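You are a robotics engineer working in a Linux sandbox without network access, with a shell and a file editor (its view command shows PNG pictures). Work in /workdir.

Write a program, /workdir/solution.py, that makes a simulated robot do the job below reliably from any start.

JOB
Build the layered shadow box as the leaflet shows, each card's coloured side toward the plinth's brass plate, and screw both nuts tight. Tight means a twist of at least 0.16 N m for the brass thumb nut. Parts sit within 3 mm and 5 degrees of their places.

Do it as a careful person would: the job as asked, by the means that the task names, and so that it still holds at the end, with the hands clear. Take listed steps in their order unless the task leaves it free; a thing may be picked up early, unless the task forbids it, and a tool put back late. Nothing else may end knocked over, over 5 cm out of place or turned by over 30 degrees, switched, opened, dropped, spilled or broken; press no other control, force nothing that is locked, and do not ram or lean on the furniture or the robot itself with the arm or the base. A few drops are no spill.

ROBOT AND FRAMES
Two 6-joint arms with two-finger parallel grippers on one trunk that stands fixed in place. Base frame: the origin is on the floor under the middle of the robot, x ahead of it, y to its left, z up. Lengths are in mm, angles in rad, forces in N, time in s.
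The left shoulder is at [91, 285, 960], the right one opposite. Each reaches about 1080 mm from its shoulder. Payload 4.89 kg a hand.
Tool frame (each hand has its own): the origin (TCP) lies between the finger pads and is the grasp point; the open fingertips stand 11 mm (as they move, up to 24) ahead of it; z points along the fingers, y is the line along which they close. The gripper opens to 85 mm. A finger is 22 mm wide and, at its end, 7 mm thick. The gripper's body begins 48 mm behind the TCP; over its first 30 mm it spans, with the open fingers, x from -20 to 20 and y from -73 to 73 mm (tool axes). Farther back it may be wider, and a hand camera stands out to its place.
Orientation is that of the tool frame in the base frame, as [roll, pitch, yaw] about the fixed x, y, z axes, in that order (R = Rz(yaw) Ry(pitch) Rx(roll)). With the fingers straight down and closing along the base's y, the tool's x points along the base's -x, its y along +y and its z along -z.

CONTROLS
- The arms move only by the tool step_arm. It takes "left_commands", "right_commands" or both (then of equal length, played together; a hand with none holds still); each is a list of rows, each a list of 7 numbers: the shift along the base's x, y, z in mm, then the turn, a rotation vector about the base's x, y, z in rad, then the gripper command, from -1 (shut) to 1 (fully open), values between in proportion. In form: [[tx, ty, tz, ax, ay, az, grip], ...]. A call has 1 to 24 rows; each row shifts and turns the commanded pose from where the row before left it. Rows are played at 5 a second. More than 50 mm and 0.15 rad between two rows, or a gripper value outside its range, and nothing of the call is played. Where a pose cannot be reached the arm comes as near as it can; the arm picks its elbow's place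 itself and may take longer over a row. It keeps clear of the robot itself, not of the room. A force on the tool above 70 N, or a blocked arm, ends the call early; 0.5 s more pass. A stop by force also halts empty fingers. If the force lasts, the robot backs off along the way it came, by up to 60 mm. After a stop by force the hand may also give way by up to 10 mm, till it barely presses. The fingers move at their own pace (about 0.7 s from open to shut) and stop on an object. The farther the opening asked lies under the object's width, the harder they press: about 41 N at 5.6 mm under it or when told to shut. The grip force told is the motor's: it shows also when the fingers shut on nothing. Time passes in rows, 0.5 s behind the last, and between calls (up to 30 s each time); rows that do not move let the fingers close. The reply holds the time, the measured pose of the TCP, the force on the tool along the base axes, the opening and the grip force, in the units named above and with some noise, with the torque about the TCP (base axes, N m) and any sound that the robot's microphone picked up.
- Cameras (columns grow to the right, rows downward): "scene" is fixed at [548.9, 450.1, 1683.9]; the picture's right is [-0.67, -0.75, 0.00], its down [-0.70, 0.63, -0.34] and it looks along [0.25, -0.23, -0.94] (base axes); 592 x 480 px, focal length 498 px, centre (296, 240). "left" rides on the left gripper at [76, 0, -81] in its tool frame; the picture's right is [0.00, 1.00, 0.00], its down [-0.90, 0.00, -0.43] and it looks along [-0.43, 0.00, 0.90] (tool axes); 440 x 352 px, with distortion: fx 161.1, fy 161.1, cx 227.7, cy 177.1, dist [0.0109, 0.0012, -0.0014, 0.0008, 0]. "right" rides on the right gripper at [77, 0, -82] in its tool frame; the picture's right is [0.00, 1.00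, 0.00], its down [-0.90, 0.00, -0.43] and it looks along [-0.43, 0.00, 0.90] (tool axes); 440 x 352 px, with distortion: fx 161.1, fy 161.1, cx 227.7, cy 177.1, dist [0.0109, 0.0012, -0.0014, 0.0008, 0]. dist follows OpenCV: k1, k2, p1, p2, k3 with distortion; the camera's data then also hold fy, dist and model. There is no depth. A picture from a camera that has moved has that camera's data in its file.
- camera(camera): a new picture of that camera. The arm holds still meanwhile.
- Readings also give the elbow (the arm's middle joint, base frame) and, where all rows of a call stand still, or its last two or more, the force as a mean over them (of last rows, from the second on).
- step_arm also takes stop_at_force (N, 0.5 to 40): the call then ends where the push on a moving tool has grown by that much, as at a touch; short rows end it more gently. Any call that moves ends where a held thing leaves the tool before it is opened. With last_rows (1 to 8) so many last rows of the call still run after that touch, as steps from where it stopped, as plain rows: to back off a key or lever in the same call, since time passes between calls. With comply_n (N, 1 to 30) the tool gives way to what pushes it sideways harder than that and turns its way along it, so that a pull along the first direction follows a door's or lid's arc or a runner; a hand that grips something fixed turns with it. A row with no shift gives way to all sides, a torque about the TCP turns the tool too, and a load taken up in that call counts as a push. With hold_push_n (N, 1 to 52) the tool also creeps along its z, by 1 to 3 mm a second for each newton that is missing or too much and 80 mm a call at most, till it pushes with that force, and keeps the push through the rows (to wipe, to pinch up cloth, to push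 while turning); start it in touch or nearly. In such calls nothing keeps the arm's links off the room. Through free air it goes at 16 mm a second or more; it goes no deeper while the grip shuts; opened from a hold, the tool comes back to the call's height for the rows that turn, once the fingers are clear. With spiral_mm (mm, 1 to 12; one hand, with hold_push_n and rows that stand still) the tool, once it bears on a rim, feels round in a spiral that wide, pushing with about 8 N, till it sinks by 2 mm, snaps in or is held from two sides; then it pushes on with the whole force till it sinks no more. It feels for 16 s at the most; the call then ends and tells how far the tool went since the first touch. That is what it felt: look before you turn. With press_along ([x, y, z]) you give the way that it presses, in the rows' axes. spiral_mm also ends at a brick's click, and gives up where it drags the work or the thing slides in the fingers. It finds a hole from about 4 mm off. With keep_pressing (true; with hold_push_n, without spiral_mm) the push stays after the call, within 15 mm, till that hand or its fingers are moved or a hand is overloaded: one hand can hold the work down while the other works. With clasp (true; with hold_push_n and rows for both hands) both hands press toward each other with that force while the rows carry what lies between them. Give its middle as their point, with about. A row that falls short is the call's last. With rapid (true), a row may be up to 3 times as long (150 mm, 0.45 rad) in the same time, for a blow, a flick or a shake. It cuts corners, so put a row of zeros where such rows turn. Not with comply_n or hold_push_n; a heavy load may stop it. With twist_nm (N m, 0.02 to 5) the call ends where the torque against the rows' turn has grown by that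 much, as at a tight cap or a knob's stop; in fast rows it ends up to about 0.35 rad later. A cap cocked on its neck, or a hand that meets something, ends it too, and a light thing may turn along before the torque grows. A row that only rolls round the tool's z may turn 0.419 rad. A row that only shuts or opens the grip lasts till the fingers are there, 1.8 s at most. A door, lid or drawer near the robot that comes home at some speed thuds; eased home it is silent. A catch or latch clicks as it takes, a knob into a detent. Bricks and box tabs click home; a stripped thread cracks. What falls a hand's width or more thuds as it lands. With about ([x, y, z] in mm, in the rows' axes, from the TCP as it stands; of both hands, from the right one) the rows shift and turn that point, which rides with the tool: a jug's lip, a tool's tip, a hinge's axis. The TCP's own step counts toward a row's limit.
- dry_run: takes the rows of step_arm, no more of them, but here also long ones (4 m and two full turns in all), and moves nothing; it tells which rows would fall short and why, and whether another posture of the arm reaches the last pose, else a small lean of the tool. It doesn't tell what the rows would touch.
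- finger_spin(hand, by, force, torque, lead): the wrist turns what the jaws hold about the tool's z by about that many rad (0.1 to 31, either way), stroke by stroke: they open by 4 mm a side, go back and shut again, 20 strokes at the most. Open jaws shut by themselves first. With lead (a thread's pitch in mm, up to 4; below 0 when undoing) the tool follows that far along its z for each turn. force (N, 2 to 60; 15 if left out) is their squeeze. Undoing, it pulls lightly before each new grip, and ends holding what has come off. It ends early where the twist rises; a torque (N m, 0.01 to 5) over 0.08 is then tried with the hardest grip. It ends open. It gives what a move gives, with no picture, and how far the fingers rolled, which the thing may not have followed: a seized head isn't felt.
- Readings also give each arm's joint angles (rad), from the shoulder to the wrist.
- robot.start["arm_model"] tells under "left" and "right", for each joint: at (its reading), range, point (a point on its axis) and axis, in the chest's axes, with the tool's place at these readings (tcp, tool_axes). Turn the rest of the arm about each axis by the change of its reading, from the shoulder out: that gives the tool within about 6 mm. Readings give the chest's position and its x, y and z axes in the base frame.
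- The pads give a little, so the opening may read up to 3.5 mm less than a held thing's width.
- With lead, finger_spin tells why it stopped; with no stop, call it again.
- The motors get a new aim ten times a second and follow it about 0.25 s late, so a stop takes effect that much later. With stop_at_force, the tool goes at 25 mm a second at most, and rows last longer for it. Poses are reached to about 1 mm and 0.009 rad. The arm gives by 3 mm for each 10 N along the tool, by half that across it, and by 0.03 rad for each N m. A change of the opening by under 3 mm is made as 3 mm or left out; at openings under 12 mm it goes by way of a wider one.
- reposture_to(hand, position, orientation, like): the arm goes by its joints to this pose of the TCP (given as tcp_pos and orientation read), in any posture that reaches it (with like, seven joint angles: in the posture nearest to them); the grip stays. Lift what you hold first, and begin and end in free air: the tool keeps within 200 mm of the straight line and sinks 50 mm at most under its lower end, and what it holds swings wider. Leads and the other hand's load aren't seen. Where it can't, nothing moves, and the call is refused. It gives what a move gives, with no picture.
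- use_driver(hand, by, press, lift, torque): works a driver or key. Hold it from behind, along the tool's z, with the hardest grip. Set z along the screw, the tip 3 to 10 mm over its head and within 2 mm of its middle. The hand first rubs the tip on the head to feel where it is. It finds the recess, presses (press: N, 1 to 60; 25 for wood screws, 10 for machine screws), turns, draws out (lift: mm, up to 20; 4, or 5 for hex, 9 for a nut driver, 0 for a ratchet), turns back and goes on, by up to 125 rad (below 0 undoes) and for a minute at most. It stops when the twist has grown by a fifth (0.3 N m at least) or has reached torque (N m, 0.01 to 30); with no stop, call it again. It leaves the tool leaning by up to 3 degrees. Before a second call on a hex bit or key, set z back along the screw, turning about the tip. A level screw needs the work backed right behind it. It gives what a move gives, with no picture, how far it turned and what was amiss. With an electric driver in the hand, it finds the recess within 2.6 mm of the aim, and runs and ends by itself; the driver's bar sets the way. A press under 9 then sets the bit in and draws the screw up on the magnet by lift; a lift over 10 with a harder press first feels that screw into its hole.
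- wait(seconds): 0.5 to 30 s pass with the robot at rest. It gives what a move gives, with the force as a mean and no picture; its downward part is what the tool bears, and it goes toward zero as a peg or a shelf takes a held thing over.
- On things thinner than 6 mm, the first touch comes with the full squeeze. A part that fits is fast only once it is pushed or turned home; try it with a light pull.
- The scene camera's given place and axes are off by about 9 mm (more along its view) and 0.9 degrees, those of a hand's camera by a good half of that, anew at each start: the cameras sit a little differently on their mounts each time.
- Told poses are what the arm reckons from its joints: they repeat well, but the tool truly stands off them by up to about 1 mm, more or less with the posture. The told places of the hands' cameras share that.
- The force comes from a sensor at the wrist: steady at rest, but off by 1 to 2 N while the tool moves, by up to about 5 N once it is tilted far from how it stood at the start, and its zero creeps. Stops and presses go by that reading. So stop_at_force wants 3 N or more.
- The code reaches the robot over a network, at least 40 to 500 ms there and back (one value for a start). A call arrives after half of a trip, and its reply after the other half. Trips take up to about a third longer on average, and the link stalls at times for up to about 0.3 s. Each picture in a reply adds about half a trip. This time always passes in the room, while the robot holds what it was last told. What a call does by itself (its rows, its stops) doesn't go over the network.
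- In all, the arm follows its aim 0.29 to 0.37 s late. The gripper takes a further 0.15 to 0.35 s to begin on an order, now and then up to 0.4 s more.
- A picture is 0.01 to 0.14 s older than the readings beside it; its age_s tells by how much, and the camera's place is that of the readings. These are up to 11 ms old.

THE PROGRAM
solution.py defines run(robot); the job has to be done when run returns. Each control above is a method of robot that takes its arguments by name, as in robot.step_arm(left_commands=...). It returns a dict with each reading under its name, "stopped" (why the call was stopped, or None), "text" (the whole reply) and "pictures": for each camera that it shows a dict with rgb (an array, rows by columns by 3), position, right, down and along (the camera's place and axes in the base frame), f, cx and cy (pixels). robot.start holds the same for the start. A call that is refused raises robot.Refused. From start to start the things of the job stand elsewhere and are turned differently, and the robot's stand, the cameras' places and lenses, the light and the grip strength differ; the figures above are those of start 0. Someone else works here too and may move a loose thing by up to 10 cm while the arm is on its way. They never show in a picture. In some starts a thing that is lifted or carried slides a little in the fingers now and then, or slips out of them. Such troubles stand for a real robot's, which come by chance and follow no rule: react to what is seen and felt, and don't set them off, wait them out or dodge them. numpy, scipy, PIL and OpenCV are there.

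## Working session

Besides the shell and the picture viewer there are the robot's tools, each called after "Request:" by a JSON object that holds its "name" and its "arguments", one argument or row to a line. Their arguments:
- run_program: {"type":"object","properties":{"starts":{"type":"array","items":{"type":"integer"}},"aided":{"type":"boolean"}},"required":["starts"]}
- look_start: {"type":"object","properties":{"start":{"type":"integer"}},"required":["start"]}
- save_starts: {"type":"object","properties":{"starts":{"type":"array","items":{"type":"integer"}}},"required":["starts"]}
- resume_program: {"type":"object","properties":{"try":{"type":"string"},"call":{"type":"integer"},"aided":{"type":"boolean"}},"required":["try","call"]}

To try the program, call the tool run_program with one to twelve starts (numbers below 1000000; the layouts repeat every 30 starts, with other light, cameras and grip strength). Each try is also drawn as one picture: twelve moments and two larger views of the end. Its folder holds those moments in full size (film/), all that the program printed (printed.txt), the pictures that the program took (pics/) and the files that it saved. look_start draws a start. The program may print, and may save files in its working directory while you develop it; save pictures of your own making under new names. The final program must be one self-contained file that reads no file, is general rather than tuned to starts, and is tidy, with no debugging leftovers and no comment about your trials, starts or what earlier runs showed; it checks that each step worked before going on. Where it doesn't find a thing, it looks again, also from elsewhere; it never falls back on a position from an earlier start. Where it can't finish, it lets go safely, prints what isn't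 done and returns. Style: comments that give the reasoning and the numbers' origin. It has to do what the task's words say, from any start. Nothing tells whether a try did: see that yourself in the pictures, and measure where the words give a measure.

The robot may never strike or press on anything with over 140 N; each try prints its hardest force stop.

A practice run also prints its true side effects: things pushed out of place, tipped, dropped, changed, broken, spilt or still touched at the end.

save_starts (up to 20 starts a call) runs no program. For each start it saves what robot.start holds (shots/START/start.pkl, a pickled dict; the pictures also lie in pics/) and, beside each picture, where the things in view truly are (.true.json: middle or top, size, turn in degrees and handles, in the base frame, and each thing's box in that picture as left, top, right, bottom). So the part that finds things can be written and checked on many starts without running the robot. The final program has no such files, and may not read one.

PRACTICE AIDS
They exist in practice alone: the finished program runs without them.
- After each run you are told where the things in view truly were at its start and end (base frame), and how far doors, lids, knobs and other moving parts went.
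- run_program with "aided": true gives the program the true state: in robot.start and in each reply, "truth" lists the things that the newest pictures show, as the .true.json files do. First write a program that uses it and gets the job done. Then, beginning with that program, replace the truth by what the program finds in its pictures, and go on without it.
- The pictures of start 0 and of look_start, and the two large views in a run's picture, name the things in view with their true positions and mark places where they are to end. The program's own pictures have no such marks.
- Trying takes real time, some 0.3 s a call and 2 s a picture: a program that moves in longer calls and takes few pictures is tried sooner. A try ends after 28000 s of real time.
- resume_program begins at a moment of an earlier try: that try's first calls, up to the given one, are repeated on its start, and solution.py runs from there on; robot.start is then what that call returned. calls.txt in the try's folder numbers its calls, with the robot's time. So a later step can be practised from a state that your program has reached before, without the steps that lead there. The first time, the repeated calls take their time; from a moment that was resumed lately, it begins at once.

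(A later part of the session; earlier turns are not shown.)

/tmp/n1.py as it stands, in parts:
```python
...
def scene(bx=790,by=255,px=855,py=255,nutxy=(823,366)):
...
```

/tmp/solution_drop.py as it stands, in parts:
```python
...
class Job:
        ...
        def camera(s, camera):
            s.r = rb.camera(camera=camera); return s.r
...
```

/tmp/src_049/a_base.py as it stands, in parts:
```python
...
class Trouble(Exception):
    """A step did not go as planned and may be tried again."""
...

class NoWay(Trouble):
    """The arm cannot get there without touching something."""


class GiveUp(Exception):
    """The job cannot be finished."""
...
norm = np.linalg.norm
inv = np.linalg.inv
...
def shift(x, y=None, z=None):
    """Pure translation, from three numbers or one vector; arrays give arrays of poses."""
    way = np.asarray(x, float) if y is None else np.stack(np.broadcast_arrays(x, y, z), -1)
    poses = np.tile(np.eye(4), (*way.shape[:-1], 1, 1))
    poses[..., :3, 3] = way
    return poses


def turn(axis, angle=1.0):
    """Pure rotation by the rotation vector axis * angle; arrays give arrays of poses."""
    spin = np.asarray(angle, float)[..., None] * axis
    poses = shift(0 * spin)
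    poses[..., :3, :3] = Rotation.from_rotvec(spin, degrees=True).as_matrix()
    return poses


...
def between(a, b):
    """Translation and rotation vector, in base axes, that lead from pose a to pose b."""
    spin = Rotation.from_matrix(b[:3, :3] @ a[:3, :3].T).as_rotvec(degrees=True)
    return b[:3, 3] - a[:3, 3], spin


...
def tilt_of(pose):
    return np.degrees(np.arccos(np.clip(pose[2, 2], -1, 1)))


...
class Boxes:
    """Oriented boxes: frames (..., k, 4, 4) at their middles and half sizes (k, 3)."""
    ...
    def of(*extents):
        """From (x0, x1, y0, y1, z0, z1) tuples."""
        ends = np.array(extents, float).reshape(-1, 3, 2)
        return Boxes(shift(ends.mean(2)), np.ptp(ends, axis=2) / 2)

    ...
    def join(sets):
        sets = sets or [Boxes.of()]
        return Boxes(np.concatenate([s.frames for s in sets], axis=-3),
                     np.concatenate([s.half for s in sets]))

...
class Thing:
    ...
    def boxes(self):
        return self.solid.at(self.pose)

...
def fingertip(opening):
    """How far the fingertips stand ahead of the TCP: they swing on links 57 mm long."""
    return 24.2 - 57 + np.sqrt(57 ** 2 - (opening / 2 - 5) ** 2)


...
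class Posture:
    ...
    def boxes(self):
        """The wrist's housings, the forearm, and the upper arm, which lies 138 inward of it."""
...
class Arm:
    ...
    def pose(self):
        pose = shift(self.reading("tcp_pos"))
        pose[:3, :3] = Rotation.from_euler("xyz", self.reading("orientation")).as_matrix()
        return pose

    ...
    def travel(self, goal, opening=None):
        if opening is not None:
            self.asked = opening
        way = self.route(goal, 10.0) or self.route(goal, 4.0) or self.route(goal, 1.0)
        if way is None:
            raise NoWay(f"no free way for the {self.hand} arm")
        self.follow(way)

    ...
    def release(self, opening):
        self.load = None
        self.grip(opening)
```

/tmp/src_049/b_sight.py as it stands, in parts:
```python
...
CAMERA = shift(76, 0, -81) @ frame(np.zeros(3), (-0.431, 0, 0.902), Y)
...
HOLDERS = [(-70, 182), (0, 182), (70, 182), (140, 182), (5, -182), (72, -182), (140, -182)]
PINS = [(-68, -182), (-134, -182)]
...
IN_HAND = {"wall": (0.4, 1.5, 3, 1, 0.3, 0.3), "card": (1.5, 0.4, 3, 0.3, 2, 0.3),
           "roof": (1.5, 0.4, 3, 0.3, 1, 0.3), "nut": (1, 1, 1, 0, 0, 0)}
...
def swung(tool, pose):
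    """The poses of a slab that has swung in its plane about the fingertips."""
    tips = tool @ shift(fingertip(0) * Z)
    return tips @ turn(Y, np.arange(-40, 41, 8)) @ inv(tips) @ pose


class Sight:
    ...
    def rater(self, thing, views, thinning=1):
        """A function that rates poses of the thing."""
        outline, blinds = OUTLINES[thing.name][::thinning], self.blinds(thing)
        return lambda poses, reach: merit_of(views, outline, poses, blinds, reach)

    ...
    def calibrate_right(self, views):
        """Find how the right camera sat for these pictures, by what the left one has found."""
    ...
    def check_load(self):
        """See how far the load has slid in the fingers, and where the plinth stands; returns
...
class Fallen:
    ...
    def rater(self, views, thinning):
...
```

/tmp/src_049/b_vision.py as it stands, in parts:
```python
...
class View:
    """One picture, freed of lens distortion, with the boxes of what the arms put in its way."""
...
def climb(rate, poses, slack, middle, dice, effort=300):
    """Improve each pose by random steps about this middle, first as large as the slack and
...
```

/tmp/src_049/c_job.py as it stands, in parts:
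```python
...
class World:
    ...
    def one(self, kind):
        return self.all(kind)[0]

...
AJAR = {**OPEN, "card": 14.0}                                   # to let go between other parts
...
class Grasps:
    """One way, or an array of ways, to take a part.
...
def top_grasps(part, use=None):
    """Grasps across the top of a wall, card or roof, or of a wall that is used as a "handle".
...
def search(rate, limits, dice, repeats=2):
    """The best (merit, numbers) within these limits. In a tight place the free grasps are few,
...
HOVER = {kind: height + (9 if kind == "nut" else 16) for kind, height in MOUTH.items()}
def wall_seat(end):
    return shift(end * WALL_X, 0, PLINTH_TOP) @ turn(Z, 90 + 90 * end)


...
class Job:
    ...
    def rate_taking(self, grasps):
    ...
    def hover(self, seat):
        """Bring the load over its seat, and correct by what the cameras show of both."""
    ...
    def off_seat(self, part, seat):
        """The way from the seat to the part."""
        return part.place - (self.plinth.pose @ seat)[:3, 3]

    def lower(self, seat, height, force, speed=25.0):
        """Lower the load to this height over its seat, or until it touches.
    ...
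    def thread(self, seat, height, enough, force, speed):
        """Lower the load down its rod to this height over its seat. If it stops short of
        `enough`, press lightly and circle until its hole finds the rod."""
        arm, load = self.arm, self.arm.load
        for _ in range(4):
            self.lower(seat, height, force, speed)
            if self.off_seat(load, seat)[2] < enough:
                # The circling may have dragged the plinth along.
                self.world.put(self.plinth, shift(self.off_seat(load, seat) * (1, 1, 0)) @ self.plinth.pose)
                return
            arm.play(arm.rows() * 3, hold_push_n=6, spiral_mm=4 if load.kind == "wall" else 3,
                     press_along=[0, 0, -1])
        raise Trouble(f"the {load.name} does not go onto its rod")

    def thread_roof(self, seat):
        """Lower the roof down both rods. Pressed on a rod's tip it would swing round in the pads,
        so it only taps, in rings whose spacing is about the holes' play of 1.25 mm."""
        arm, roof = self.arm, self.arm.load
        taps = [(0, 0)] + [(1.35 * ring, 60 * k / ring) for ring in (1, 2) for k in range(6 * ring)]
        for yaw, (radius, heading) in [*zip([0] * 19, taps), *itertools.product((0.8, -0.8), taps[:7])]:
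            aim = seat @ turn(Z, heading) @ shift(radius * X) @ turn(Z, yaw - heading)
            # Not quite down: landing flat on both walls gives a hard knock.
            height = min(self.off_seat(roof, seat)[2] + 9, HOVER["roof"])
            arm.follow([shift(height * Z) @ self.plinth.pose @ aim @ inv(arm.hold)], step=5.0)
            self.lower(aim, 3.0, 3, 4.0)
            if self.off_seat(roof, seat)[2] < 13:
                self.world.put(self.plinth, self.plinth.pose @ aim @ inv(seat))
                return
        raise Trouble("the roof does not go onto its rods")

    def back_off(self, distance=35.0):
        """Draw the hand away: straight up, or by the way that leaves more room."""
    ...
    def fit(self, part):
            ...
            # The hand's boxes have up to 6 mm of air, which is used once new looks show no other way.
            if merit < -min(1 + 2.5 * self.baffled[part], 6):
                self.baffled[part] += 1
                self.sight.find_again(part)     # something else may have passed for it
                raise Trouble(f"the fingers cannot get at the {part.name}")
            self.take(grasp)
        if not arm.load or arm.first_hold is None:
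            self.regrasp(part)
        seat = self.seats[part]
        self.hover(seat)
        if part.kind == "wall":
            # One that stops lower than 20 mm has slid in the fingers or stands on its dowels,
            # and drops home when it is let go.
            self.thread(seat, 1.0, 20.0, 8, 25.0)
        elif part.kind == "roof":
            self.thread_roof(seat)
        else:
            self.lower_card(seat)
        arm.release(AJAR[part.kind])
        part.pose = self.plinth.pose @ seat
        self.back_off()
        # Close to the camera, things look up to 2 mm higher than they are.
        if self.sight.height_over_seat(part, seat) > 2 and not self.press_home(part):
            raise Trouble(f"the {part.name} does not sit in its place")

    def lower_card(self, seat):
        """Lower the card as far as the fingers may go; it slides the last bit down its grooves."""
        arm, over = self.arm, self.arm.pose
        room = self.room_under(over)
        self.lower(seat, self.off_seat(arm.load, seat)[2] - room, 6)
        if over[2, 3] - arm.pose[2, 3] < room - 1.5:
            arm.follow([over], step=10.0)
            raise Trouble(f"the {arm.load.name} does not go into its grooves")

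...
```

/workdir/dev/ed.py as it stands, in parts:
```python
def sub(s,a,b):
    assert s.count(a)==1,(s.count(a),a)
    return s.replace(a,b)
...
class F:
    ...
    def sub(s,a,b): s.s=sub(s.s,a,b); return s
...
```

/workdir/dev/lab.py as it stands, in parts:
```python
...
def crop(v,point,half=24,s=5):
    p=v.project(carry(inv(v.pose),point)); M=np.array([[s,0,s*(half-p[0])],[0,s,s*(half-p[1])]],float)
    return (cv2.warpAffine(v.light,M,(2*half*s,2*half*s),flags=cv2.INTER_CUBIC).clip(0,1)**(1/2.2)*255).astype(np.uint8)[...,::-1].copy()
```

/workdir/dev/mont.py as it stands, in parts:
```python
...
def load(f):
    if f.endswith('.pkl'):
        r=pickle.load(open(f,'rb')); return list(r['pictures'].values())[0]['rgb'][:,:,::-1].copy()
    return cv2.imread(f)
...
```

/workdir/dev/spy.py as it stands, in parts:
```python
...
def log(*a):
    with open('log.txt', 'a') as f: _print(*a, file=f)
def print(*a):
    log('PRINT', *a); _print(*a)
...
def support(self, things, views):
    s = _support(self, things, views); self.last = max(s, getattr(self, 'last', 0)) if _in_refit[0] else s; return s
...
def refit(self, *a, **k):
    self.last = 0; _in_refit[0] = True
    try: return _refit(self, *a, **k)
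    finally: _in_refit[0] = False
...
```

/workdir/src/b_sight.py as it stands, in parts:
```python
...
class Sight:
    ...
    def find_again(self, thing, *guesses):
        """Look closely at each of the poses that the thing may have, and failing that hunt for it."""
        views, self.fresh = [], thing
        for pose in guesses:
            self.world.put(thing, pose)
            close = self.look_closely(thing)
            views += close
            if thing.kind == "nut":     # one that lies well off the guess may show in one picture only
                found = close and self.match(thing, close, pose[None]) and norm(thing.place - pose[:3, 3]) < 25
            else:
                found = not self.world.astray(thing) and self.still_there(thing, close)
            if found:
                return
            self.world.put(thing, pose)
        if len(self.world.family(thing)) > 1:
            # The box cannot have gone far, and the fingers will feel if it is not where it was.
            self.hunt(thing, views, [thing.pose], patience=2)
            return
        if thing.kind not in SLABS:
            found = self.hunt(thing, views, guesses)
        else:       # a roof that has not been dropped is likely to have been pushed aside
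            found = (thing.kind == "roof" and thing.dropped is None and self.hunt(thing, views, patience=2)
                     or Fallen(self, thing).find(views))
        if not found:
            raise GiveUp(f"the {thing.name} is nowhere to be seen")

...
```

```bash
cd /workdir; cat > dev/b11.py <<'EOF'
import sys, json, time, pickle, glob
import numpy as np
from PIL import Image
src=''.join(open(f'/workdir/src/{n}.py').read() for n in ('a_base','b_vision','b_sight','c_job'))
exec(compile(src,'sol','exec'))
np.set_printoptions(precision=1, suppress=True)
class R:
    start = pickle.load(open(sorted(glob.glob('/workdir/shots/*/start.pkl'))[0],'rb'))
job = Job(R); w, sight = job.world, job.sight
B = shift(790, 255, 749); P = shift(855, 255, 749) @ turn(Z, -90)
w.things = [Thing('board','board',B),Thing('table','table',B@shift(0,0,-9)),Thing('leaflet','leaflet',B@shift(188.5,0,-9)@turn(Y,-60))]
w.things += [Thing('holder','holder',B@shift(x,y,0)@turn(Z,90)) for x,y in HOLDERS]+[Thing('pin','pin',B@shift(x,y,0)) for x,y in PINS]
w.things.append(Thing('plinth','plinth',P)); w.things.append(Thing('roof','roof',shift(694,255,749)@turn(Z,-90)))
RUN='/workdir/runs/050_start530'
def view(n, blinds=Boxes.of()):
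    p=json.load(open(f'{RUN}/pics/{n:03d}_left.json')); p['rgb']=np.array(Image.open(f'{RUN}/pics/{n:03d}_left.png').convert('RGB'))
    return View(p, sight.cameras['left'], blinds)
cal=[view(n) for n in (3,6,8,11,13,16)]
sight.calibrate_right(cal); print('camera', between(np.eye(4), sight.cameras['left'].pose), sight.support(w.things[:1], cal))
plinth=w.one('plinth'); arm=w.left
def at(n):
    v=view(n); tool=v.told@inv(CAMERA)
    w.readings=dict(w.readings, left_tcp_pos=tool[:3,3], left_orientation=Rotation.from_matrix(tool[:3,:3]).as_euler('xyz'), left_opening=18.0)
    b=arm.boxes(); return view(n, Boxes(b.frames[0], b.half))
wall=Thing('wall','wall',P@wall_seat(1)); w.things.append(wall)
def nominal(end):
    g=top_grasps(wall); want=shift(HOVER['wall']*Z)@P@wall_seat(end)
    return g.hold[np.argmin(norm(((arm.pose@g.hold)-want)*(100,100,100,1),axis=(1,2)))]
if __name__=='__main__':
  for n,end in ((41,-1),(71,1),(93,1),(95,1),(117,1),(146,1)):
    v=at(n)
    if n in (41,71): first_hold=nominal(end)
    if n==71:
        w1=Thing('wall','wall',P@wall_seat(-1)); w.things.append(w1); w.built[w1]=wall_seat(-1)
    arm.load, arm.hold, arm.first_hold = wall, first_hold, first_hold; wall.pose=arm.pose@arm.hold
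    s0=sight.support([wall],[v]); sight.views_of=lambda part:[v]
    sight.check_load(); s1=sight.support([wall],[v])
    print(n,'tool',arm.pose[:3,3],'tilt',round(180-tilt_of(arm.pose),1),'nominal support',round(s0,2),'after',round(s1,2),between(first_hold,arm.hold), 'plinth', plinth.place)
    slid=shift(0,0,-np.arange(0,16,4))@arm.pose@first_hold
    poses=np.concatenate([swung(arm.pose,p) for p in slid])
    poses=climb(sight.rater(wall,[v]),poses,np.array([0,6,6,6,0,0]),wall.middle,sight.dice)
    for p in poses[:3]:
        wall.pose=p; sight.refit(wall,[v],IN_HAND['wall'],p[None])
        print('    swung',round(sight.support([wall],[v]),2),between(inv(first_hold),inv(wall.pose)@arm.pose), 'tilt',round(tilt_of(wall.pose),1))
EOF
export OMP_NUM_THREADS=1 OPENBLAS_NUM_THREADS=1; cd /tmp; time python /workdir/dev/b11.py; cd /workdir; grep -n -B1 -A12 "^SLABS" src/*.py | head -50; grep -n "GRIP_WIDTH =" src/*.py; cat dev/spy.py | head -60
```

```text
camera (array([4.7, 4.1, 5.8]), array([-0.5,  0.3,  0.5])) 0.37181407301939245
41 tool [ 854.5  321.6 1001.7] tilt 0.2 nominal support 0.42 after 0.68 (array([-1. ,  0.1, -0.4]), array([0.1, 0.3, 0.2])) plinth [854.6 254.7 749. ]
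    swung 0.22 (array([ -0. , -13.7,   1.6]), array([ 9.4, -0. ,  0. ])) tilt 9.6
    swung 0.22 (array([ -0. , -13.7,   1.8]), array([ 9.4, -0. , -0. ])) tilt 9.5
    swung 0.23 (array([ -0. , -13.8,   1.9]), array([9.3, 0. , 0. ])) tilt 9.5
71 tool [ 854.2  186.7 1002.2] tilt 0.2 nominal support 0.25 after 0.25 (array([0., 0., 0.]), array([0., 0., 0.])) plinth [854.6 254.7 749. ]
    swung 0.44 (array([ 0.1, 38.3, 15.2]), array([-19.1,   0. ,   0.2])) tilt 19.0
    swung 0.41 (array([ 0.3, 35.3, 13.5]), array([-19.1,   0.1,   0. ])) tilt 18.9
    swung 0.43 (array([ 0.2, 34.3, 13.7]), array([-18. ,   0.1,   0. ])) tilt 17.9
93 tool [ 852.7  186.7 1001.7] tilt 0.2 nominal support 0.27 after 0.27 (array([0., 0., 0.]), array([0., 0., 0.])) plinth [855.1 247.  749. ]
    swung 0.5 (array([ 0.2, 38.1, 14.8]), array([-12.6,   0. ,   0.1])) tilt 12.6
    swung 0.52 (array([ 0.2, 36. , 16.1]), array([-11.2,   0. ,   0. ])) tilt 11.3
    swung 0.5 (array([ 0.1, 38.4, 14.9]), array([-12.6,   0. ,   0.1])) tilt 12.7
95 tool [ 859.5  179.9 1002.1] tilt 0.4 nominal support 0.28 after 0.28 (array([0., 0., 0.]), array([0., 0., 0.])) plinth [854.8 247.3 749. ]
    swung 0.52 (array([ 0. , 44. ,  9.4]), array([-17.7,   0. ,   0.1])) tilt 17.6
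    swung 0.47 (array([ 0. , 41.1, 15.4]), array([-16.8,  -0. ,   0. ])) tilt 16.7
    swung 0.48 (array([ 0.2, 35.4, 19.9]), array([-11.3,   0.1,   0. ])) tilt 11.2
117 tool [ 859.4  178.1 1002.2] tilt 0.1 nominal support 0.24 after 0.24 (array([0., 0., 0.]), array([0., 0., 0.])) plinth [854.5 246.6 749. ]
    swung 0.62 (array([-0.1, 43.9,  2.6]), array([-10.4,  -0. ,   0.1])) tilt 10.5
    swung 0.35 (array([ 0.3, 38. , -2.1]), array([-18. ,   0.1,  -0. ])) tilt 18.1
    swung 0.32 (array([ 0.4, 33.7, -1.3]), array([-18.1,   0.1,  -0.1])) tilt 18.2
146 tool [ 858.7  178.4 1001.5] tilt 0.3 nominal support 0.12 after 0.12 (array([0., 0., 0.]), array([0., 0., 0.])) plinth [854.7 246.6 749. ]
    swung 0.32 (array([ 0.2, 39.4, -2.5]), array([-43.1,   0. ,   0.1])) tilt 43.3
    swung 0.38 (array([ 0.2, 30.9, -2.8]), array([-43.7,   0. ,   0.1])) tilt 44.0
    swung 0.37 (array([ 0.1, 31. , -2.8]), array([-43.7,  -0. ,   0.1])) tilt 43.9
src/a_base.py-226-# The flat parts as slabs: a frame in the middle with y across the large faces, and the size.
src/a_base.py:227:SLABS = {"card": (shift(0, 0, CARD_HEIGHT / 2), (124, 3, CARD_HEIGHT)),
src/a_base.py-228-         "wall": (shift(0, 0, WALL_HEIGHT / 2) @ turn(Z, 90), (104, 20, WALL_HEIGHT)),
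src/a_base.py-229-         "roof": (shift(0, 0, ROOF_THICKNESS / 2) @ turn(X, 90), (176, ROOF_THICKNESS, 124))}
src/a_base.py-230-
src/a_base.py-231-
src/a_base.py-232-class Thing:
src/a_base.py-233-    def __init__(self, name, kind, pose):
src/a_base.py-234-        self.name, self.kind, self.pose, self.solid = name, kind, pose, SOLIDS[kind]
src/a_base.py-235-        self.dropped = None         # its pose on the board right under where it last slipped
src/a_base.py-236-
src/a_base.py-237-    @property
src/a_base.py-238-    def boxes(self):
src/a_base.py-239-        return self.solid.at(self.pose)
src/a_base.py:224:GRIP_WIDTH = {"wall": 20.0, "card": 3.0, "roof": 12.0, "nut": 24.0}


# ---- development only: logging and picture saving
import pickle, time
_print = print
def log(*a):
    with open('log.txt', 'a') as f: _print(*a, file=f)
def print(*a):
    log('PRINT', *a); _print(*a)
np.set_printoptions(precision=1, suppress=True, linewidth=200)
_NAMES = {'yellow':'yellow card','pink':'pink card','purple':'purple card','blue':'blue card','green':'green card','black':'black card','pane':'clear pane'}
def _tname(t):
    for k in ('plinth','wall','roof','nut'):
        if k in t['name']: return k
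    for k in _NAMES:
        if k in t['name']: return _NAMES[k]
_truth = []
def _vs(th):
    h = {'plinth':141,'wall':101,'card':100,'roof':38,'nut':15}.get(th.kind, 0); mid = carry(th.pose, (0, 0, h / 2))
    s = f"{th.name} {mid} yaw {yaw_of(th.pose):.1f} tilt {tilt_of(th.pose):.1f}"
    c = [t for t in _truth if _tname(t) == th.name]
    if c:
        t = min(c, key=lambda t: norm(t['centre'] - mid)); s += f" | err {mid - t['centre']} yaw {t['yaw']} tilt {t['tilt']}"
    return s
_look = Sight.look
_count = [0]
def look(self, hand='left'):
    import inspect
    _S[0] = self
    w = self.world; rb = w.robot; tag = [f.function for f in inspect.stack()[1:7] if f.function not in ('look_from', 'look_at', 'wrapped', '<listcomp>', '<lambda>')][0]
    class R:
        def camera(s, camera):
            s.r = rb.camera(camera=camera); return s.r
    w.robot = R()
    try: v = _look(self, hand); r = w.robot.r
    finally: w.robot = rb
    d = dict(r); d['state'] = {k: x for k, x in w.readings.items() if k not in ('pictures', 'text', 'truth')}
    d['things'] = [(t.name, t.kind, t.pose.copy()) for t in w.things]; d['load'] = w.things.index(w.left.load) if w.left.load else None; d['hold'] = w.left.hold
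    d['built'] = {w.things.index(t): s for t, s in w.built.items()}; d['cameras'] = {k: (c.pose, c.white) for k, c in self.cameras.items()}
    pickle.dump(d, open(f'{_count[0]:03d}_{tag}_{hand}.pkl', 'wb')); v.number = _count[0]; _count[0] += 1
    _truth[:] = r.get('truth', [])
    return v
Sight.look = look
def _wrap(cls, name, before=False):
    f = getattr(cls, name, None)
    if f is None: return
    def wrapped(self, *a, **k):
        w = self.world; t0 = time.time(); out = 'raised'
        th = getattr(self, 'part', None) or next((x for x in a if isinstance(x, Thing)), None) or next((x.part for x in a if isinstance(x, Grasps)), None) or w.left.load
        try:
            out = f(self, *a, **k); return out
        finally:
            o = round(out, 1) if isinstance(out, float) else (out[0][-22:], round(out[1], 1)) if isinstance(out, tuple) else out if isinstance(out, (bool, np.bool_, str)) else ''
            log(f"t={w.readings['t']:.0f} #{_count[0]-1} {name} {o} {_vs(th) if th else ''} sup {getattr(getattr(self,'sight',self),'last',0):.2f} {np.round(np.hstack(self.__dict__.pop('dbg')),2).tolist() if 'dbg' in self.__dict__ else ''} ({time.time()-t0:.0f}s)")
    setattr(cls, name, wrapped)
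_support = Sight.support
_bs = Brass.support
def bs(self, pose):
    _S[0].last = _bs(self, pose); return _S[0].last
Brass.support = bs
real	0m9.895s
user	0m9.494s
sys	0m0.132s
```

```bash
cd /workdir; ls -d runs/*/log.txt | sed 's/runs\///; s/_start.*//' | sort | uniq -c | tail -12; python - <<'EOF'
import glob,re,collections
d=collections.defaultdict(list)
for f in sorted(glob.glob('/workdir/runs/03[0-5]_*/log.txt')):
    for l in open(f):
        if ' check_load ' in l:
            m=re.search(r'check_load \S* (wall|nut|roof|clear pane|\w+ card).* sup ([\d.]+)',l)
            if m: d[m[1]].append((float(m[2]),f.split('/')[-2]))
for k,v in d.items():
    v.sort(); print(k,len(v),'median',v[len(v)//2][0],v[:5])
EOF
sed -n 60,90p dev/spy.py; grep -n "check_load" runs/035_start*/log.txt | head -5 | cut -c1-220; grep -n "def \|stub" dev/stub_sight.py | head -30
```

```text
     10 016
     10 018
     10 021
      6 022
     10 023
     10 024
      8 025
      8 026
      8 027
      1 029
     10 030
     10 035
wall 38 median 0.65 [(0.55, '030_start417'), (0.56, '035_start427'), (0.57, '035_start430'), (0.58, '030_start399'), (0.58, '030_start408')]
yellow card 19 median 0.73 [(0.55, '035_start435'), (0.57, '030_start408'), (0.65, '030_start403'), (0.65, '030_start407'), (0.65, '035_start421')]
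pink card 19 median 0.65 [(0.59, '030_start408'), (0.6, '030_start418'), (0.61, '030_start394'), (0.61, '035_start421'), (0.63, '030_start407')]
purple card 19 median 0.62 [(0.5, '035_start435'), (0.55, '030_start407'), (0.57, '030_start408'), (0.59, '030_start417'), (0.59, '035_start421')]
blue card 20 median 0.62 [(0.54, '035_start435'), (0.55, '035_start435'), (0.58, '030_start409'), (0.59, '035_start430'), (0.6, '030_start403')]
green card 24 median 0.6 [(0.15, '035_start440'), (0.17, '035_start440'), (0.18, '035_start440'), (0.21, '035_start440'), (0.5, '030_start408')]
black card 19 median 0.62 [(0.56, '030_start403'), (0.57, '030_start399'), (0.57, '030_start418'), (0.58, '030_start394'), (0.58, '035_start440')]
clear pane 19 median 0.52 [(0.41, '030_start407'), (0.42, '030_start408'), (0.44, '035_start421'), (0.44, '035_start435'), (0.46, '030_start396')]
roof 20 median 0.56 [(0.3, '030_start407'), (0.31, '030_start407'), (0.49, '030_start408'), (0.51, '030_start417'), (0.53, '035_start422')]
nut 39 median 0.88 [(0.83, '035_start434'), (0.84, '030_start394'), (0.84, '030_start407'), (0.84, '030_start409'), (0.85, '030_start403')]
Brass.support = bs
_S = [None]
def support(self, things, views):
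    s = _support(self, things, views); self.last = max(s, getattr(self, 'last', 0)) if _in_refit[0] else s; return s
_in_refit = [False]
_refit = Sight.refit
def refit(self, *a, **k):
    self.last = 0; _in_refit[0] = True
    try: return _refit(self, *a, **k)
    finally: _in_refit[0] = False
Sight.refit = refit
Sight.support = support
for _n in ('match', 'calibrate', 'confirm', 'check_load', 'height_over_seat', 'find_again', 'calibrate_right', 'measure_hold'): _wrap(Sight, _n)
for _n in ("rake", 'thread', 'thread_roof', 'stage_nut', 'press_home', 'spin'): _wrap(Job, _n)
_grip = Job.grip
def grip(self, arm, g):
    try: _grip(self, arm, g)
    finally:
        if not g.by_top and g.part.kind != 'nut' or self.world.astray(g.part):
            log(f"t={self.world.readings['t']:.0f} GRIP {arm.hand} {g.part.name} top={g.by_top} w={g.width} tip {norm(between(g.tool, inv(g.hold))[1]):.0f} at {carry(inv(g.hold), fingertip(0) * Z)} z {g.pose[:3, 2] * 10} left {between(arm.pose, g.pose)[0]} opening {arm.opening} F {np.array(arm.reading('ft_force'))}")
Job.grip = grip
_take = Arm.take
_seen = {}
def take(self, reply):
    if 'first touch' in reply.get('text', ''): log('   spiral', reply['text'][:0], np.array(reply[self.hand + '_tcp_pos']))
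    if reply.get('stopped') and 'torque asked' not in reply['stopped']: log(f"   t={reply['t']} stopped: {reply['stopped'][:90]} tcp {np.array(reply[self.hand + '_tcp_pos'])}")
    return _take(self, reply)
Arm.take = take

def _guard(f):
    def run(robot):
runs/035_start421/log.txt:19:t=176 #14 check_load True wall [855.  322.9 956.2] yaw -89.5 tilt 0.3 sup 0.65  (1s)
runs/035_start421/log.txt:23:t=220 #17 check_load True wall [855.  188.6 955.9] yaw 89.9 tilt 0.5 sup 0.70  (1s)
runs/035_start421/log.txt:30:t=278 #22 check_load True yellow card [897.7 256.1 936.2] yaw -90.1 tilt 0.7 sup 0.65  (2s)
runs/035_start421/log.txt:33:t=316 #27 check_load True pink card [883.7 256.3 936. ] yaw -90.2 tilt 0.3 sup 0.61  (2s)
runs/035_start421/log.txt:36:t=355 #32 check_load True purple card [869.4 254.6 934.8] yaw -90.2 tilt 0.6 sup 0.59  (2s)
4:def print(*a):
8:def take(self,reply):
24:def t_kind(t):
31:def t_pose(t):
42:def aim(eye,target,up,above=15):
47:    def __init__(s,world):
50:    def shot(s,tag,cam='left'):
56:    def match(s,th,truth=None):
62:    def watch(s):
71:    def note(s,tag):
79:    def survey(s):
89:    def add(s,T):
93:    def confirm(s,part):
96:    def check_load(s):
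107:    def check_seated(s,part):
109:    def find_again(s,part):
118:    def find_nuts(s):
121:    def watch_pose(s):
```

```bash
cd /workdir; cat > dev/peek.py <<'EOF'


# ---- development only: what the hand holds at this moment
def run(robot):
    print({k: robot.start[k] for k in ('left_tcp_pos', 'left_opening', 'left_ft_force', 'left_wrist_torque')})
    robot.camera(camera='left'); robot.camera(camera='scene')
EOF
dev/build.sh dev/peek.py; grep -n '"pin"' src/a_base.py
```

```text
2844 solution.py
211:    "pin": Boxes.of((-3, 3, -3, 3, 0, 21)),
```

Request:
{"name": "resume_program", "arguments": {
  "try": "050_start530",
  "call": 55
}}

```text
start 530: the program ran to its end; ended at 144 s after 2 calls; force stops 0; side effects: scene wall0 is still touched; picture: runs/052_start530/film.png
truly, at the start (base frame, mm): weighted plinth middle [855.0, 255.0, 820.0], turned -90.0 degrees; grooved side wall middle [719.0, 73.0, 799.0], turned 180.0 degrees; grooved side wall middle [659.0, 73.0, 799.0], turned 0.0 degrees; yellow sky card middle [790.0, 437.0, 799.0], turned -90.0 degrees; pink mountain card middle [795.0, 73.0, 799.0], turned -90.0 degrees; purple hill card middle [930.0, 437.0, 799.0], turned -90.0 degrees; blue sail card middle [930.0, 73.0, 799.0], turned -90.0 degrees; green tree card middle [860.0, 437.0, 799.0], turned -90.0 degrees; black grass card middle [720.0, 437.0, 799.0], turned -90.0 degrees; clear pane middle [862.0, 73.0, 799.0], turned -90.0 degrees; crested roof middle [694.0, 255.0, 768.0], turned -90.0 degrees; brass thumb nut middle [958.0, 547.0, 747.0], turned 123.0 degrees; brass thumb nut middle [639.0, 505.0, 756.0], turned 104.0 degrees
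truly, at the end (base frame, mm): weighted plinth middle [855.0, 255.0, 820.0], turned -90.0 degrees; grooved side wall middle [719.0, 73.0, 840.0], turned 180.0 degrees; grooved side wall middle [855.0, 321.0, 819.0], turned -90.0 degrees; yellow sky card middle [790.0, 437.0, 799.0], turned -90.0 degrees; pink mountain card middle [795.0, 73.0, 799.0], turned -90.0 degrees; purple hill card middle [930.0, 437.0, 799.0], turned -90.0 degrees; blue sail card middle [930.0, 73.0, 799.0], turned -90.0 degrees; green tree card middle [860.0, 437.0, 799.0], turned -90.0 degrees; black grass card middle [720.0, 437.0, 799.0], turned -90.0 degrees; clear pane middle [862.0, 73.0, 799.0], turned -90.0 degrees; crested roof middle [694.0, 255.0, 768.0], turned -90.0 degrees; brass thumb nut middle [958.0, 547.0, 747.0], turned 123.0 degrees; brass thumb nut middle [639.0, 505.0, 756.0], turned 104.0 degrees; cream project board middle [790.0, 255.0, 754.0], turned -90.0 degrees; shadow box leaflet middle [1079.0, 255.0, 873.0], turned -90.0 degrees
{'left_tcp_pos': [719.0, 71.4, 885.1], 'left_opening': 20.0, 'left_ft_force': [0.5, 0.8, -2.0], 'left_wrist_torque': [-0.13, 0.07, -0.01]}
```

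Request:
{"name": "resume_program", "arguments": {
  "try": "050_start530",
  "call": 56
}}

```text
start 530: the program ran to its end; ended at 149 s after 2 calls; force stops 0; side effects: scene wall0 is still touched; picture: runs/053_start530/film.png
truly, at the start (base frame, mm): weighted plinth middle [855.0, 255.0, 820.0], turned -90.0 degrees; grooved side wall middle [719.0, 73.0, 799.0], turned 180.0 degrees; grooved side wall middle [659.0, 73.0, 799.0], turned 0.0 degrees; yellow sky card middle [790.0, 437.0, 799.0], turned -90.0 degrees; pink mountain card middle [795.0, 73.0, 799.0], turned -90.0 degrees; purple hill card middle [930.0, 437.0, 799.0], turned -90.0 degrees; blue sail card middle [930.0, 73.0, 799.0], turned -90.0 degrees; green tree card middle [860.0, 437.0, 799.0], turned -90.0 degrees; black grass card middle [720.0, 437.0, 799.0], turned -90.0 degrees; clear pane middle [862.0, 73.0, 799.0], turned -90.0 degrees; crested roof middle [694.0, 255.0, 768.0], turned -90.0 degrees; brass thumb nut middle [958.0, 547.0, 747.0], turned 123.0 degrees; brass thumb nut middle [639.0, 505.0, 756.0], turned 104.0 degrees
truly, at the end (base frame, mm): weighted plinth middle [855.0, 255.0, 820.0], turned -90.0 degrees; grooved side wall middle [856.0, 188.0, 956.0], turned 91.0 degrees; grooved side wall middle [855.0, 321.0, 819.0], turned -90.0 degrees; yellow sky card middle [790.0, 437.0, 799.0], turned -90.0 degrees; pink mountain card middle [795.0, 73.0, 799.0], turned -90.0 degrees; purple hill card middle [930.0, 437.0, 799.0], turned -90.0 degrees; blue sail card middle [930.0, 73.0, 799.0], turned -90.0 degrees; green tree card middle [860.0, 437.0, 799.0], turned -90.0 degrees; black grass card middle [720.0, 437.0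, 799.0], turned -90.0 degrees; clear pane middle [862.0, 73.0, 799.0], turned -90.0 degrees; crested roof middle [694.0, 255.0, 768.0], turned -90.0 degrees; brass thumb nut middle [958.0, 547.0, 747.0], turned 123.0 degrees; brass thumb nut middle [639.0, 505.0, 756.0], turned 104.0 degrees; cream project board middle [790.0, 255.0, 754.0], turned -90.0 degrees; shadow box leaflet middle [1079.0, 255.0, 873.0], turned -90.0 degrees
{'left_tcp_pos': [854.9, 186.6, 1001.5], 'left_opening': 20.0, 'left_ft_force': [1.0, -0.4, -1.7], 'left_wrist_torque': [0.06, 0.14, -0.01]}
```

```bash
cd /workdir; cp /tmp/solution_049.py solution.py; grep -n "roof\|PRINT" runs/030_start407/log.txt | cut -c1-200 | tail -14; ls runs | tail -2; python - <<'EOF'
from PIL import Image
import glob
r=sorted(glob.glob('/workdir/runs/05*_start530'))[-1]
f=sorted(glob.glob(r+'/pics/*scene.png'))[-1]
a=Image.open(f).crop((200,20,450,300)).resize((750,840),Image.LANCZOS)
f0=sorted(glob.glob('/workdir/runs/052_start530/pics/*scene.png'))[-1]
b=Image.open(f0).crop((100,150,350,430)).resize((750,840),Image.LANCZOS)
W=Image.new('RGB',(1500,840)); W.paste(b,(0,0)); W.paste(a,(750,0)); W.resize((1100,616)).save('/tmp/c530.png')
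EOF
```

```text
3:t=25 #5 match True roof [683.9 214.3 768. ] yaw 3.7 tilt 0.0 sup 0.54  (24s)
4:t=25 #5 match False roof [868.1 259.6 768. ] yaw -90.3 tilt 0.0 sup 0.23  (24s)
40:PRINT Looking for it, because the green card slipped out of the fingers.
54:t=525 #59 confirm True roof [684.9 214.  768. ] yaw 3.8 tilt 0.0 sup 0.64  (1s)
56:PRINT Trying again, because the roof is caught on something.
57:t=549 #61 check_load True roof [852.7 260.7 926.2] yaw -89.8 tilt 1.1 sup 0.31  (6s)
58:t=552 #63 check_load True roof [857.2 259.5 925.1] yaw -89.8 tilt 0.3 sup 0.30  (2s)
60:t=571 #63 thread_roof  roof [857.9 259.6 898.6] yaw -89.7 tilt 0.2 sup 0.30  (16s)
61:t=574 #65 height_over_seat 2.6 roof [857.2 260.  889. ] yaw -89.5 tilt 0.0 sup 0.48  (2s)
63:t=583 #65 press_home True roof [857.2 260.  889. ] yaw -89.5 tilt 0.0 sup 0.48  (11s)
66:PRINT Looking for it, because the nut slipped out of the fingers.
88:PRINT The shadow box is built and both nuts are tight.
052_start530
053_start530
```

View /tmp/c530.png

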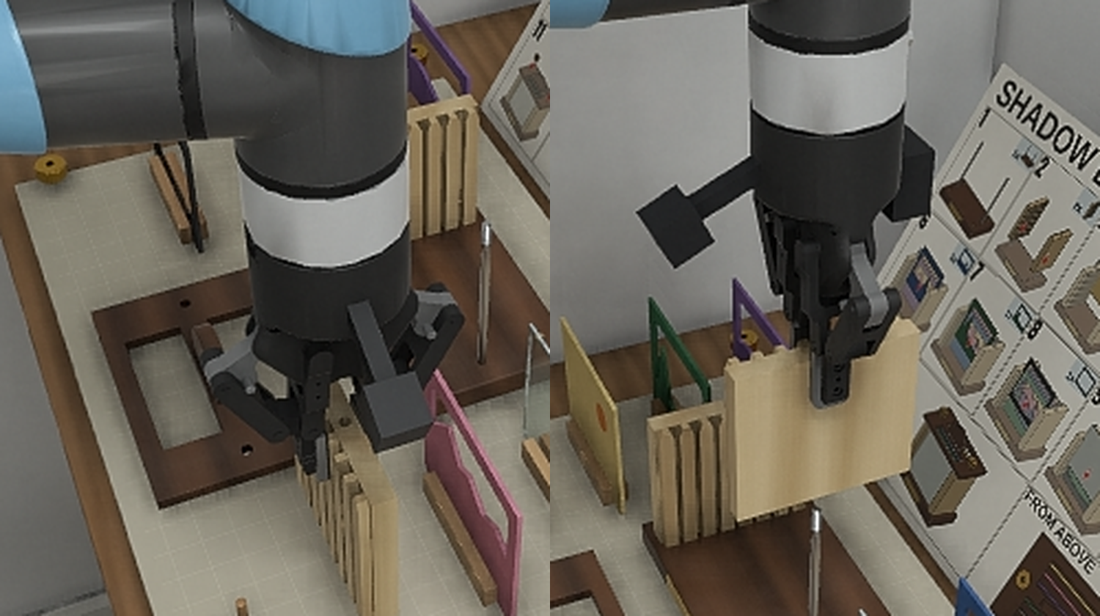

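```bash
cd /workdir; grep -n "Misfit" src/*.py; diff -q src/a_base.py /tmp/src_049/a_base.py; diff -q src/c_job.py /tmp/src_049/c_job.py; python - <<'EOF'
exec(open('/workdir/dev/ed.py').read())
with F('a_base') as f:
    f.sub('''class NoWay(Trouble):
''','''class Misfit(Trouble):
    """The carried part may no longer sit in the fingers as it is thought to."""


class NoWay(Trouble):
''')
with F('b_sight') as f:
    f.sub('''        if found:
            arm.hold = inv(arm.pose) @ load.pose
        return in_sight
''','''        if found:
            arm.hold = inv(arm.pose) @ load.pose
        elif load.kind != "nut":
            raise Misfit(f"the {load.name} has shifted in the fingers")
        return in_sight
''')
with F('c_job') as f:
    f.sub('''raise Trouble(f"the {load.name} does not go onto its rod")''','''raise Misfit(f"the {load.name} does not go onto its rod")''')
    f.sub('''raise Trouble("the roof does not go onto its rods")''','''raise Misfit("the roof does not go onto its rods")''')
    f.sub('''        seat = self.seats[part]
        self.hover(seat)
        if part.kind == "wall":
            # One that stops lower than 20 mm has slid in the fingers or stands on its dowels,
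            # and drops home when it is let go.
            self.thread(seat, 1.0, 20.0, 8, 25.0)
        elif part.kind == "roof":
            self.thread_roof(seat)
        else:
            self.lower_card(seat)
        arm.release(AJAR[part.kind])
''','''        seat = self.seats[part]
        try:
            self.insert(part, seat)
        except Misfit:
            # If it has swung in the pads, a corner hangs lower. So it is lifted well clear of
            # the rods, and the next attempt begins by measuring the hold.
            arm.first_hold = None
            self.back_off(HOVER[part.kind] + 25 - self.off_seat(part, seat)[2])
            raise
        arm.release(AJAR[part.kind])
''')
    f.sub('''    def lower_card(self, seat):
''','''    def insert(self, part, seat):
        self.hover(seat)
        if part.kind == "wall":
            # One that stops lower than 20 mm has slid in the fingers or stands on its dowels,
            # and drops home when it is let go.
            self.thread(seat, 1.0, 20.0, 8, 25.0)
        elif part.kind == "roof":
            self.thread_roof(seat)
        else:
            self.lower_card(seat)

    def lower_card(self, seat):
''')
EOF
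sed -n '88,120p' dev/spy.py
cat > dev/skew.py <<'EOF'


# ---- development only: parts are taken askew while the program believes that they hang straight
_job_take = Job.take
_taken = collections.Counter()
def _skewed_take(self, grasp):
    part, arm = grasp.part, self.arm
    _taken[part.name] += 1
    plan = SKEWS.get((part.name, _taken[part.name]))
    if not plan or not grasp.by_top:
        return _job_take(self, grasp)
    offset, lean, up = plan
    tips = shift(fingertip(grasp.width) * Z - 8 * Z)
    tools = np.array([grasp.tool @ shift(s * offset, 0, -up) @ tips @ turn(Y, t * lean) @ inv(tips) for s, t in ((1, 1), (-1, -1), (1, -1), (-1, 1))])
    gs = Grasps(part, tools, inv(tools), np.array([0, 0, 5, 5.0]))
    merit = self.rate_taking(gs); k = np.argmax(merit)
    if merit[k] < 0:
        print('no skew for', part.name); return _job_take(self, grasp)
    _job_take(self, gs[k])
    arm.travel(shift(-40 * X + 70 * Z) @ part.pose @ grasp.tool @ grasp.hold @ inv(arm.hold))
    arm.hold = arm.first_hold = grasp.hold; part.pose = arm.pose @ arm.hold
    print('SKEWED', part.name, plan, k)
Job.take = _skewed_take
def _no_nut(self, nut): raise GiveUp('the test ends before the nuts')
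Job.fit_nut = _no_nut
EOF
echo "SKEWS = {('wall', 1): (10, 9, 3), ('wall', 2): (30, 20, 6), ('pink card', 1): (25, 25, 3), ('clear pane', 1): (25, 25, 3), ('roof', 1): (0, 15, 0)}" > /tmp/sk.py; dev/build.sh dev/spy.py dev/skew.py /tmp/sk.py
```

```text
def _guard(f):
    def run(robot):
        try: f(robot)
        except Exception as e:
            import traceback; log(traceback.format_exc()); _print('CRASH', repr(e)[:100])
    return run
run = _guard(run)
_build = Job.build
def build(self):
    try: _build(self)
    except (GiveUp, Trouble): raise
    except Exception as e:
        import traceback; log(traceback.format_exc()); _print('CRASH', repr(e)[:100]); raise
Job.build = build
_wrap(Sight, 'hunt')
for _n in ('match', 'find'): _wrap(Fallen, _n)
2984 solution.py
```

Request:
{"name": "resume_program", "arguments": {
  "try": "050_start530",
  "call": 1,
  "aided": true
}}

```text
start 530: the program ran to its end; ended at 966 s after 532 calls; force stops 0; side effects: none; picture: runs/054_start530/film.png
truly, at the start (base frame, mm): weighted plinth middle [855.0, 255.0, 820.0], turned -90.0 degrees; grooved side wall middle [719.0, 73.0, 799.0], turned 180.0 degrees; grooved side wall middle [659.0, 73.0, 799.0], turned 0.0 degrees; yellow sky card middle [790.0, 437.0, 799.0], turned -90.0 degrees; pink mountain card middle [795.0, 73.0, 799.0], turned -90.0 degrees; purple hill card middle [930.0, 437.0, 799.0], turned -90.0 degrees; blue sail card middle [930.0, 73.0, 799.0], turned -90.0 degrees; green tree card middle [860.0, 437.0, 799.0], turned -90.0 degrees; black grass card middle [720.0, 437.0, 799.0], turned -90.0 degrees; clear pane middle [862.0, 73.0, 799.0], turned -90.0 degrees; crested roof middle [694.0, 255.0, 768.0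], turned -90.0 degrees; brass thumb nut middle [958.0, 547.0, 747.0], turned 123.0 degrees; brass thumb nut middle [639.0, 505.0, 756.0], turned 104.0 degrees
truly, at the end (base frame, mm): weighted plinth middle [855.0, 255.0, 820.0], turned -90.0 degrees; grooved side wall middle [855.0, 188.0, 819.0], turned 90.0 degrees; grooved side wall middle [855.0, 322.0, 819.0], turned -90.0 degrees; yellow sky card middle [897.0, 255.0, 819.0], turned -90.0 degrees; pink mountain card middle [883.0, 255.0, 819.0], turned -90.0 degrees; purple hill card middle [870.0, 256.0, 819.0], turned -90.0 degrees; blue sail card middle [855.0, 255.0, 819.0], turned -90.0 degrees; green tree card middle [841.0, 255.0, 819.0], turned -90.0 degrees; black grass card middle [827.0, 255.0, 819.0], turned -90.0 degrees; clear pane middle [862.0, 95.0, 799.0], turned -90.0 degrees; crested roof middle [694.0, 255.0, 768.0], turned -90.0 degrees; brass thumb nut middle [958.0, 547.0, 747.0], turned 123.0 degrees; brass thumb nut middle [639.0, 505.0, 756.0], turned 104.0 degrees
SKEWED wall (10, 9, 3) 0
Trying again, because the wall has shifted in the fingers.
SKEWED wall (30, 20, 6) 0
Trying again, because the wall has shifted in the fingers.
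Trying again, because it cannot be seen how the wall sits in the fingers.
Trying again, because it cannot be seen how the wall sits in the fingers.
Trying again, because it cannot be seen how the wall sits in the fingers.
Trying again, because it cannot be seen how the wall sits in the fingers.
Trying again, because it cannot be seen how the wall sits in the fingers.
Trying again, because it cannot be seen how the wall sits in the fingers.
SKEWED pink card (25, 25, 3) 0
SKEWED clear pane (25, 25, 3) 2
Trying again, because the clear pane does not go into its grooves.
Trying again, because the clear pane does not go into its grooves.
Trying again, because the clear pane does not go into its grooves.
Trying again, because the clear pane does not go into its grooves.
Trying again, because the clear pane does not go into its grooves.
Trying again, because the clear pane does not go into its grooves.
Trying again, because the clear pane does not go into its grooves.
Trying again, because the clear pane does not go into its grooves.
Trying again, because the clear pane does not go into its grooves.
Trying again, because the clear pane does not go into its grooves.
Stopped, because ten attempts with the clear pane have failed. Not fitted: clear pane, roof, nut, nut.
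```

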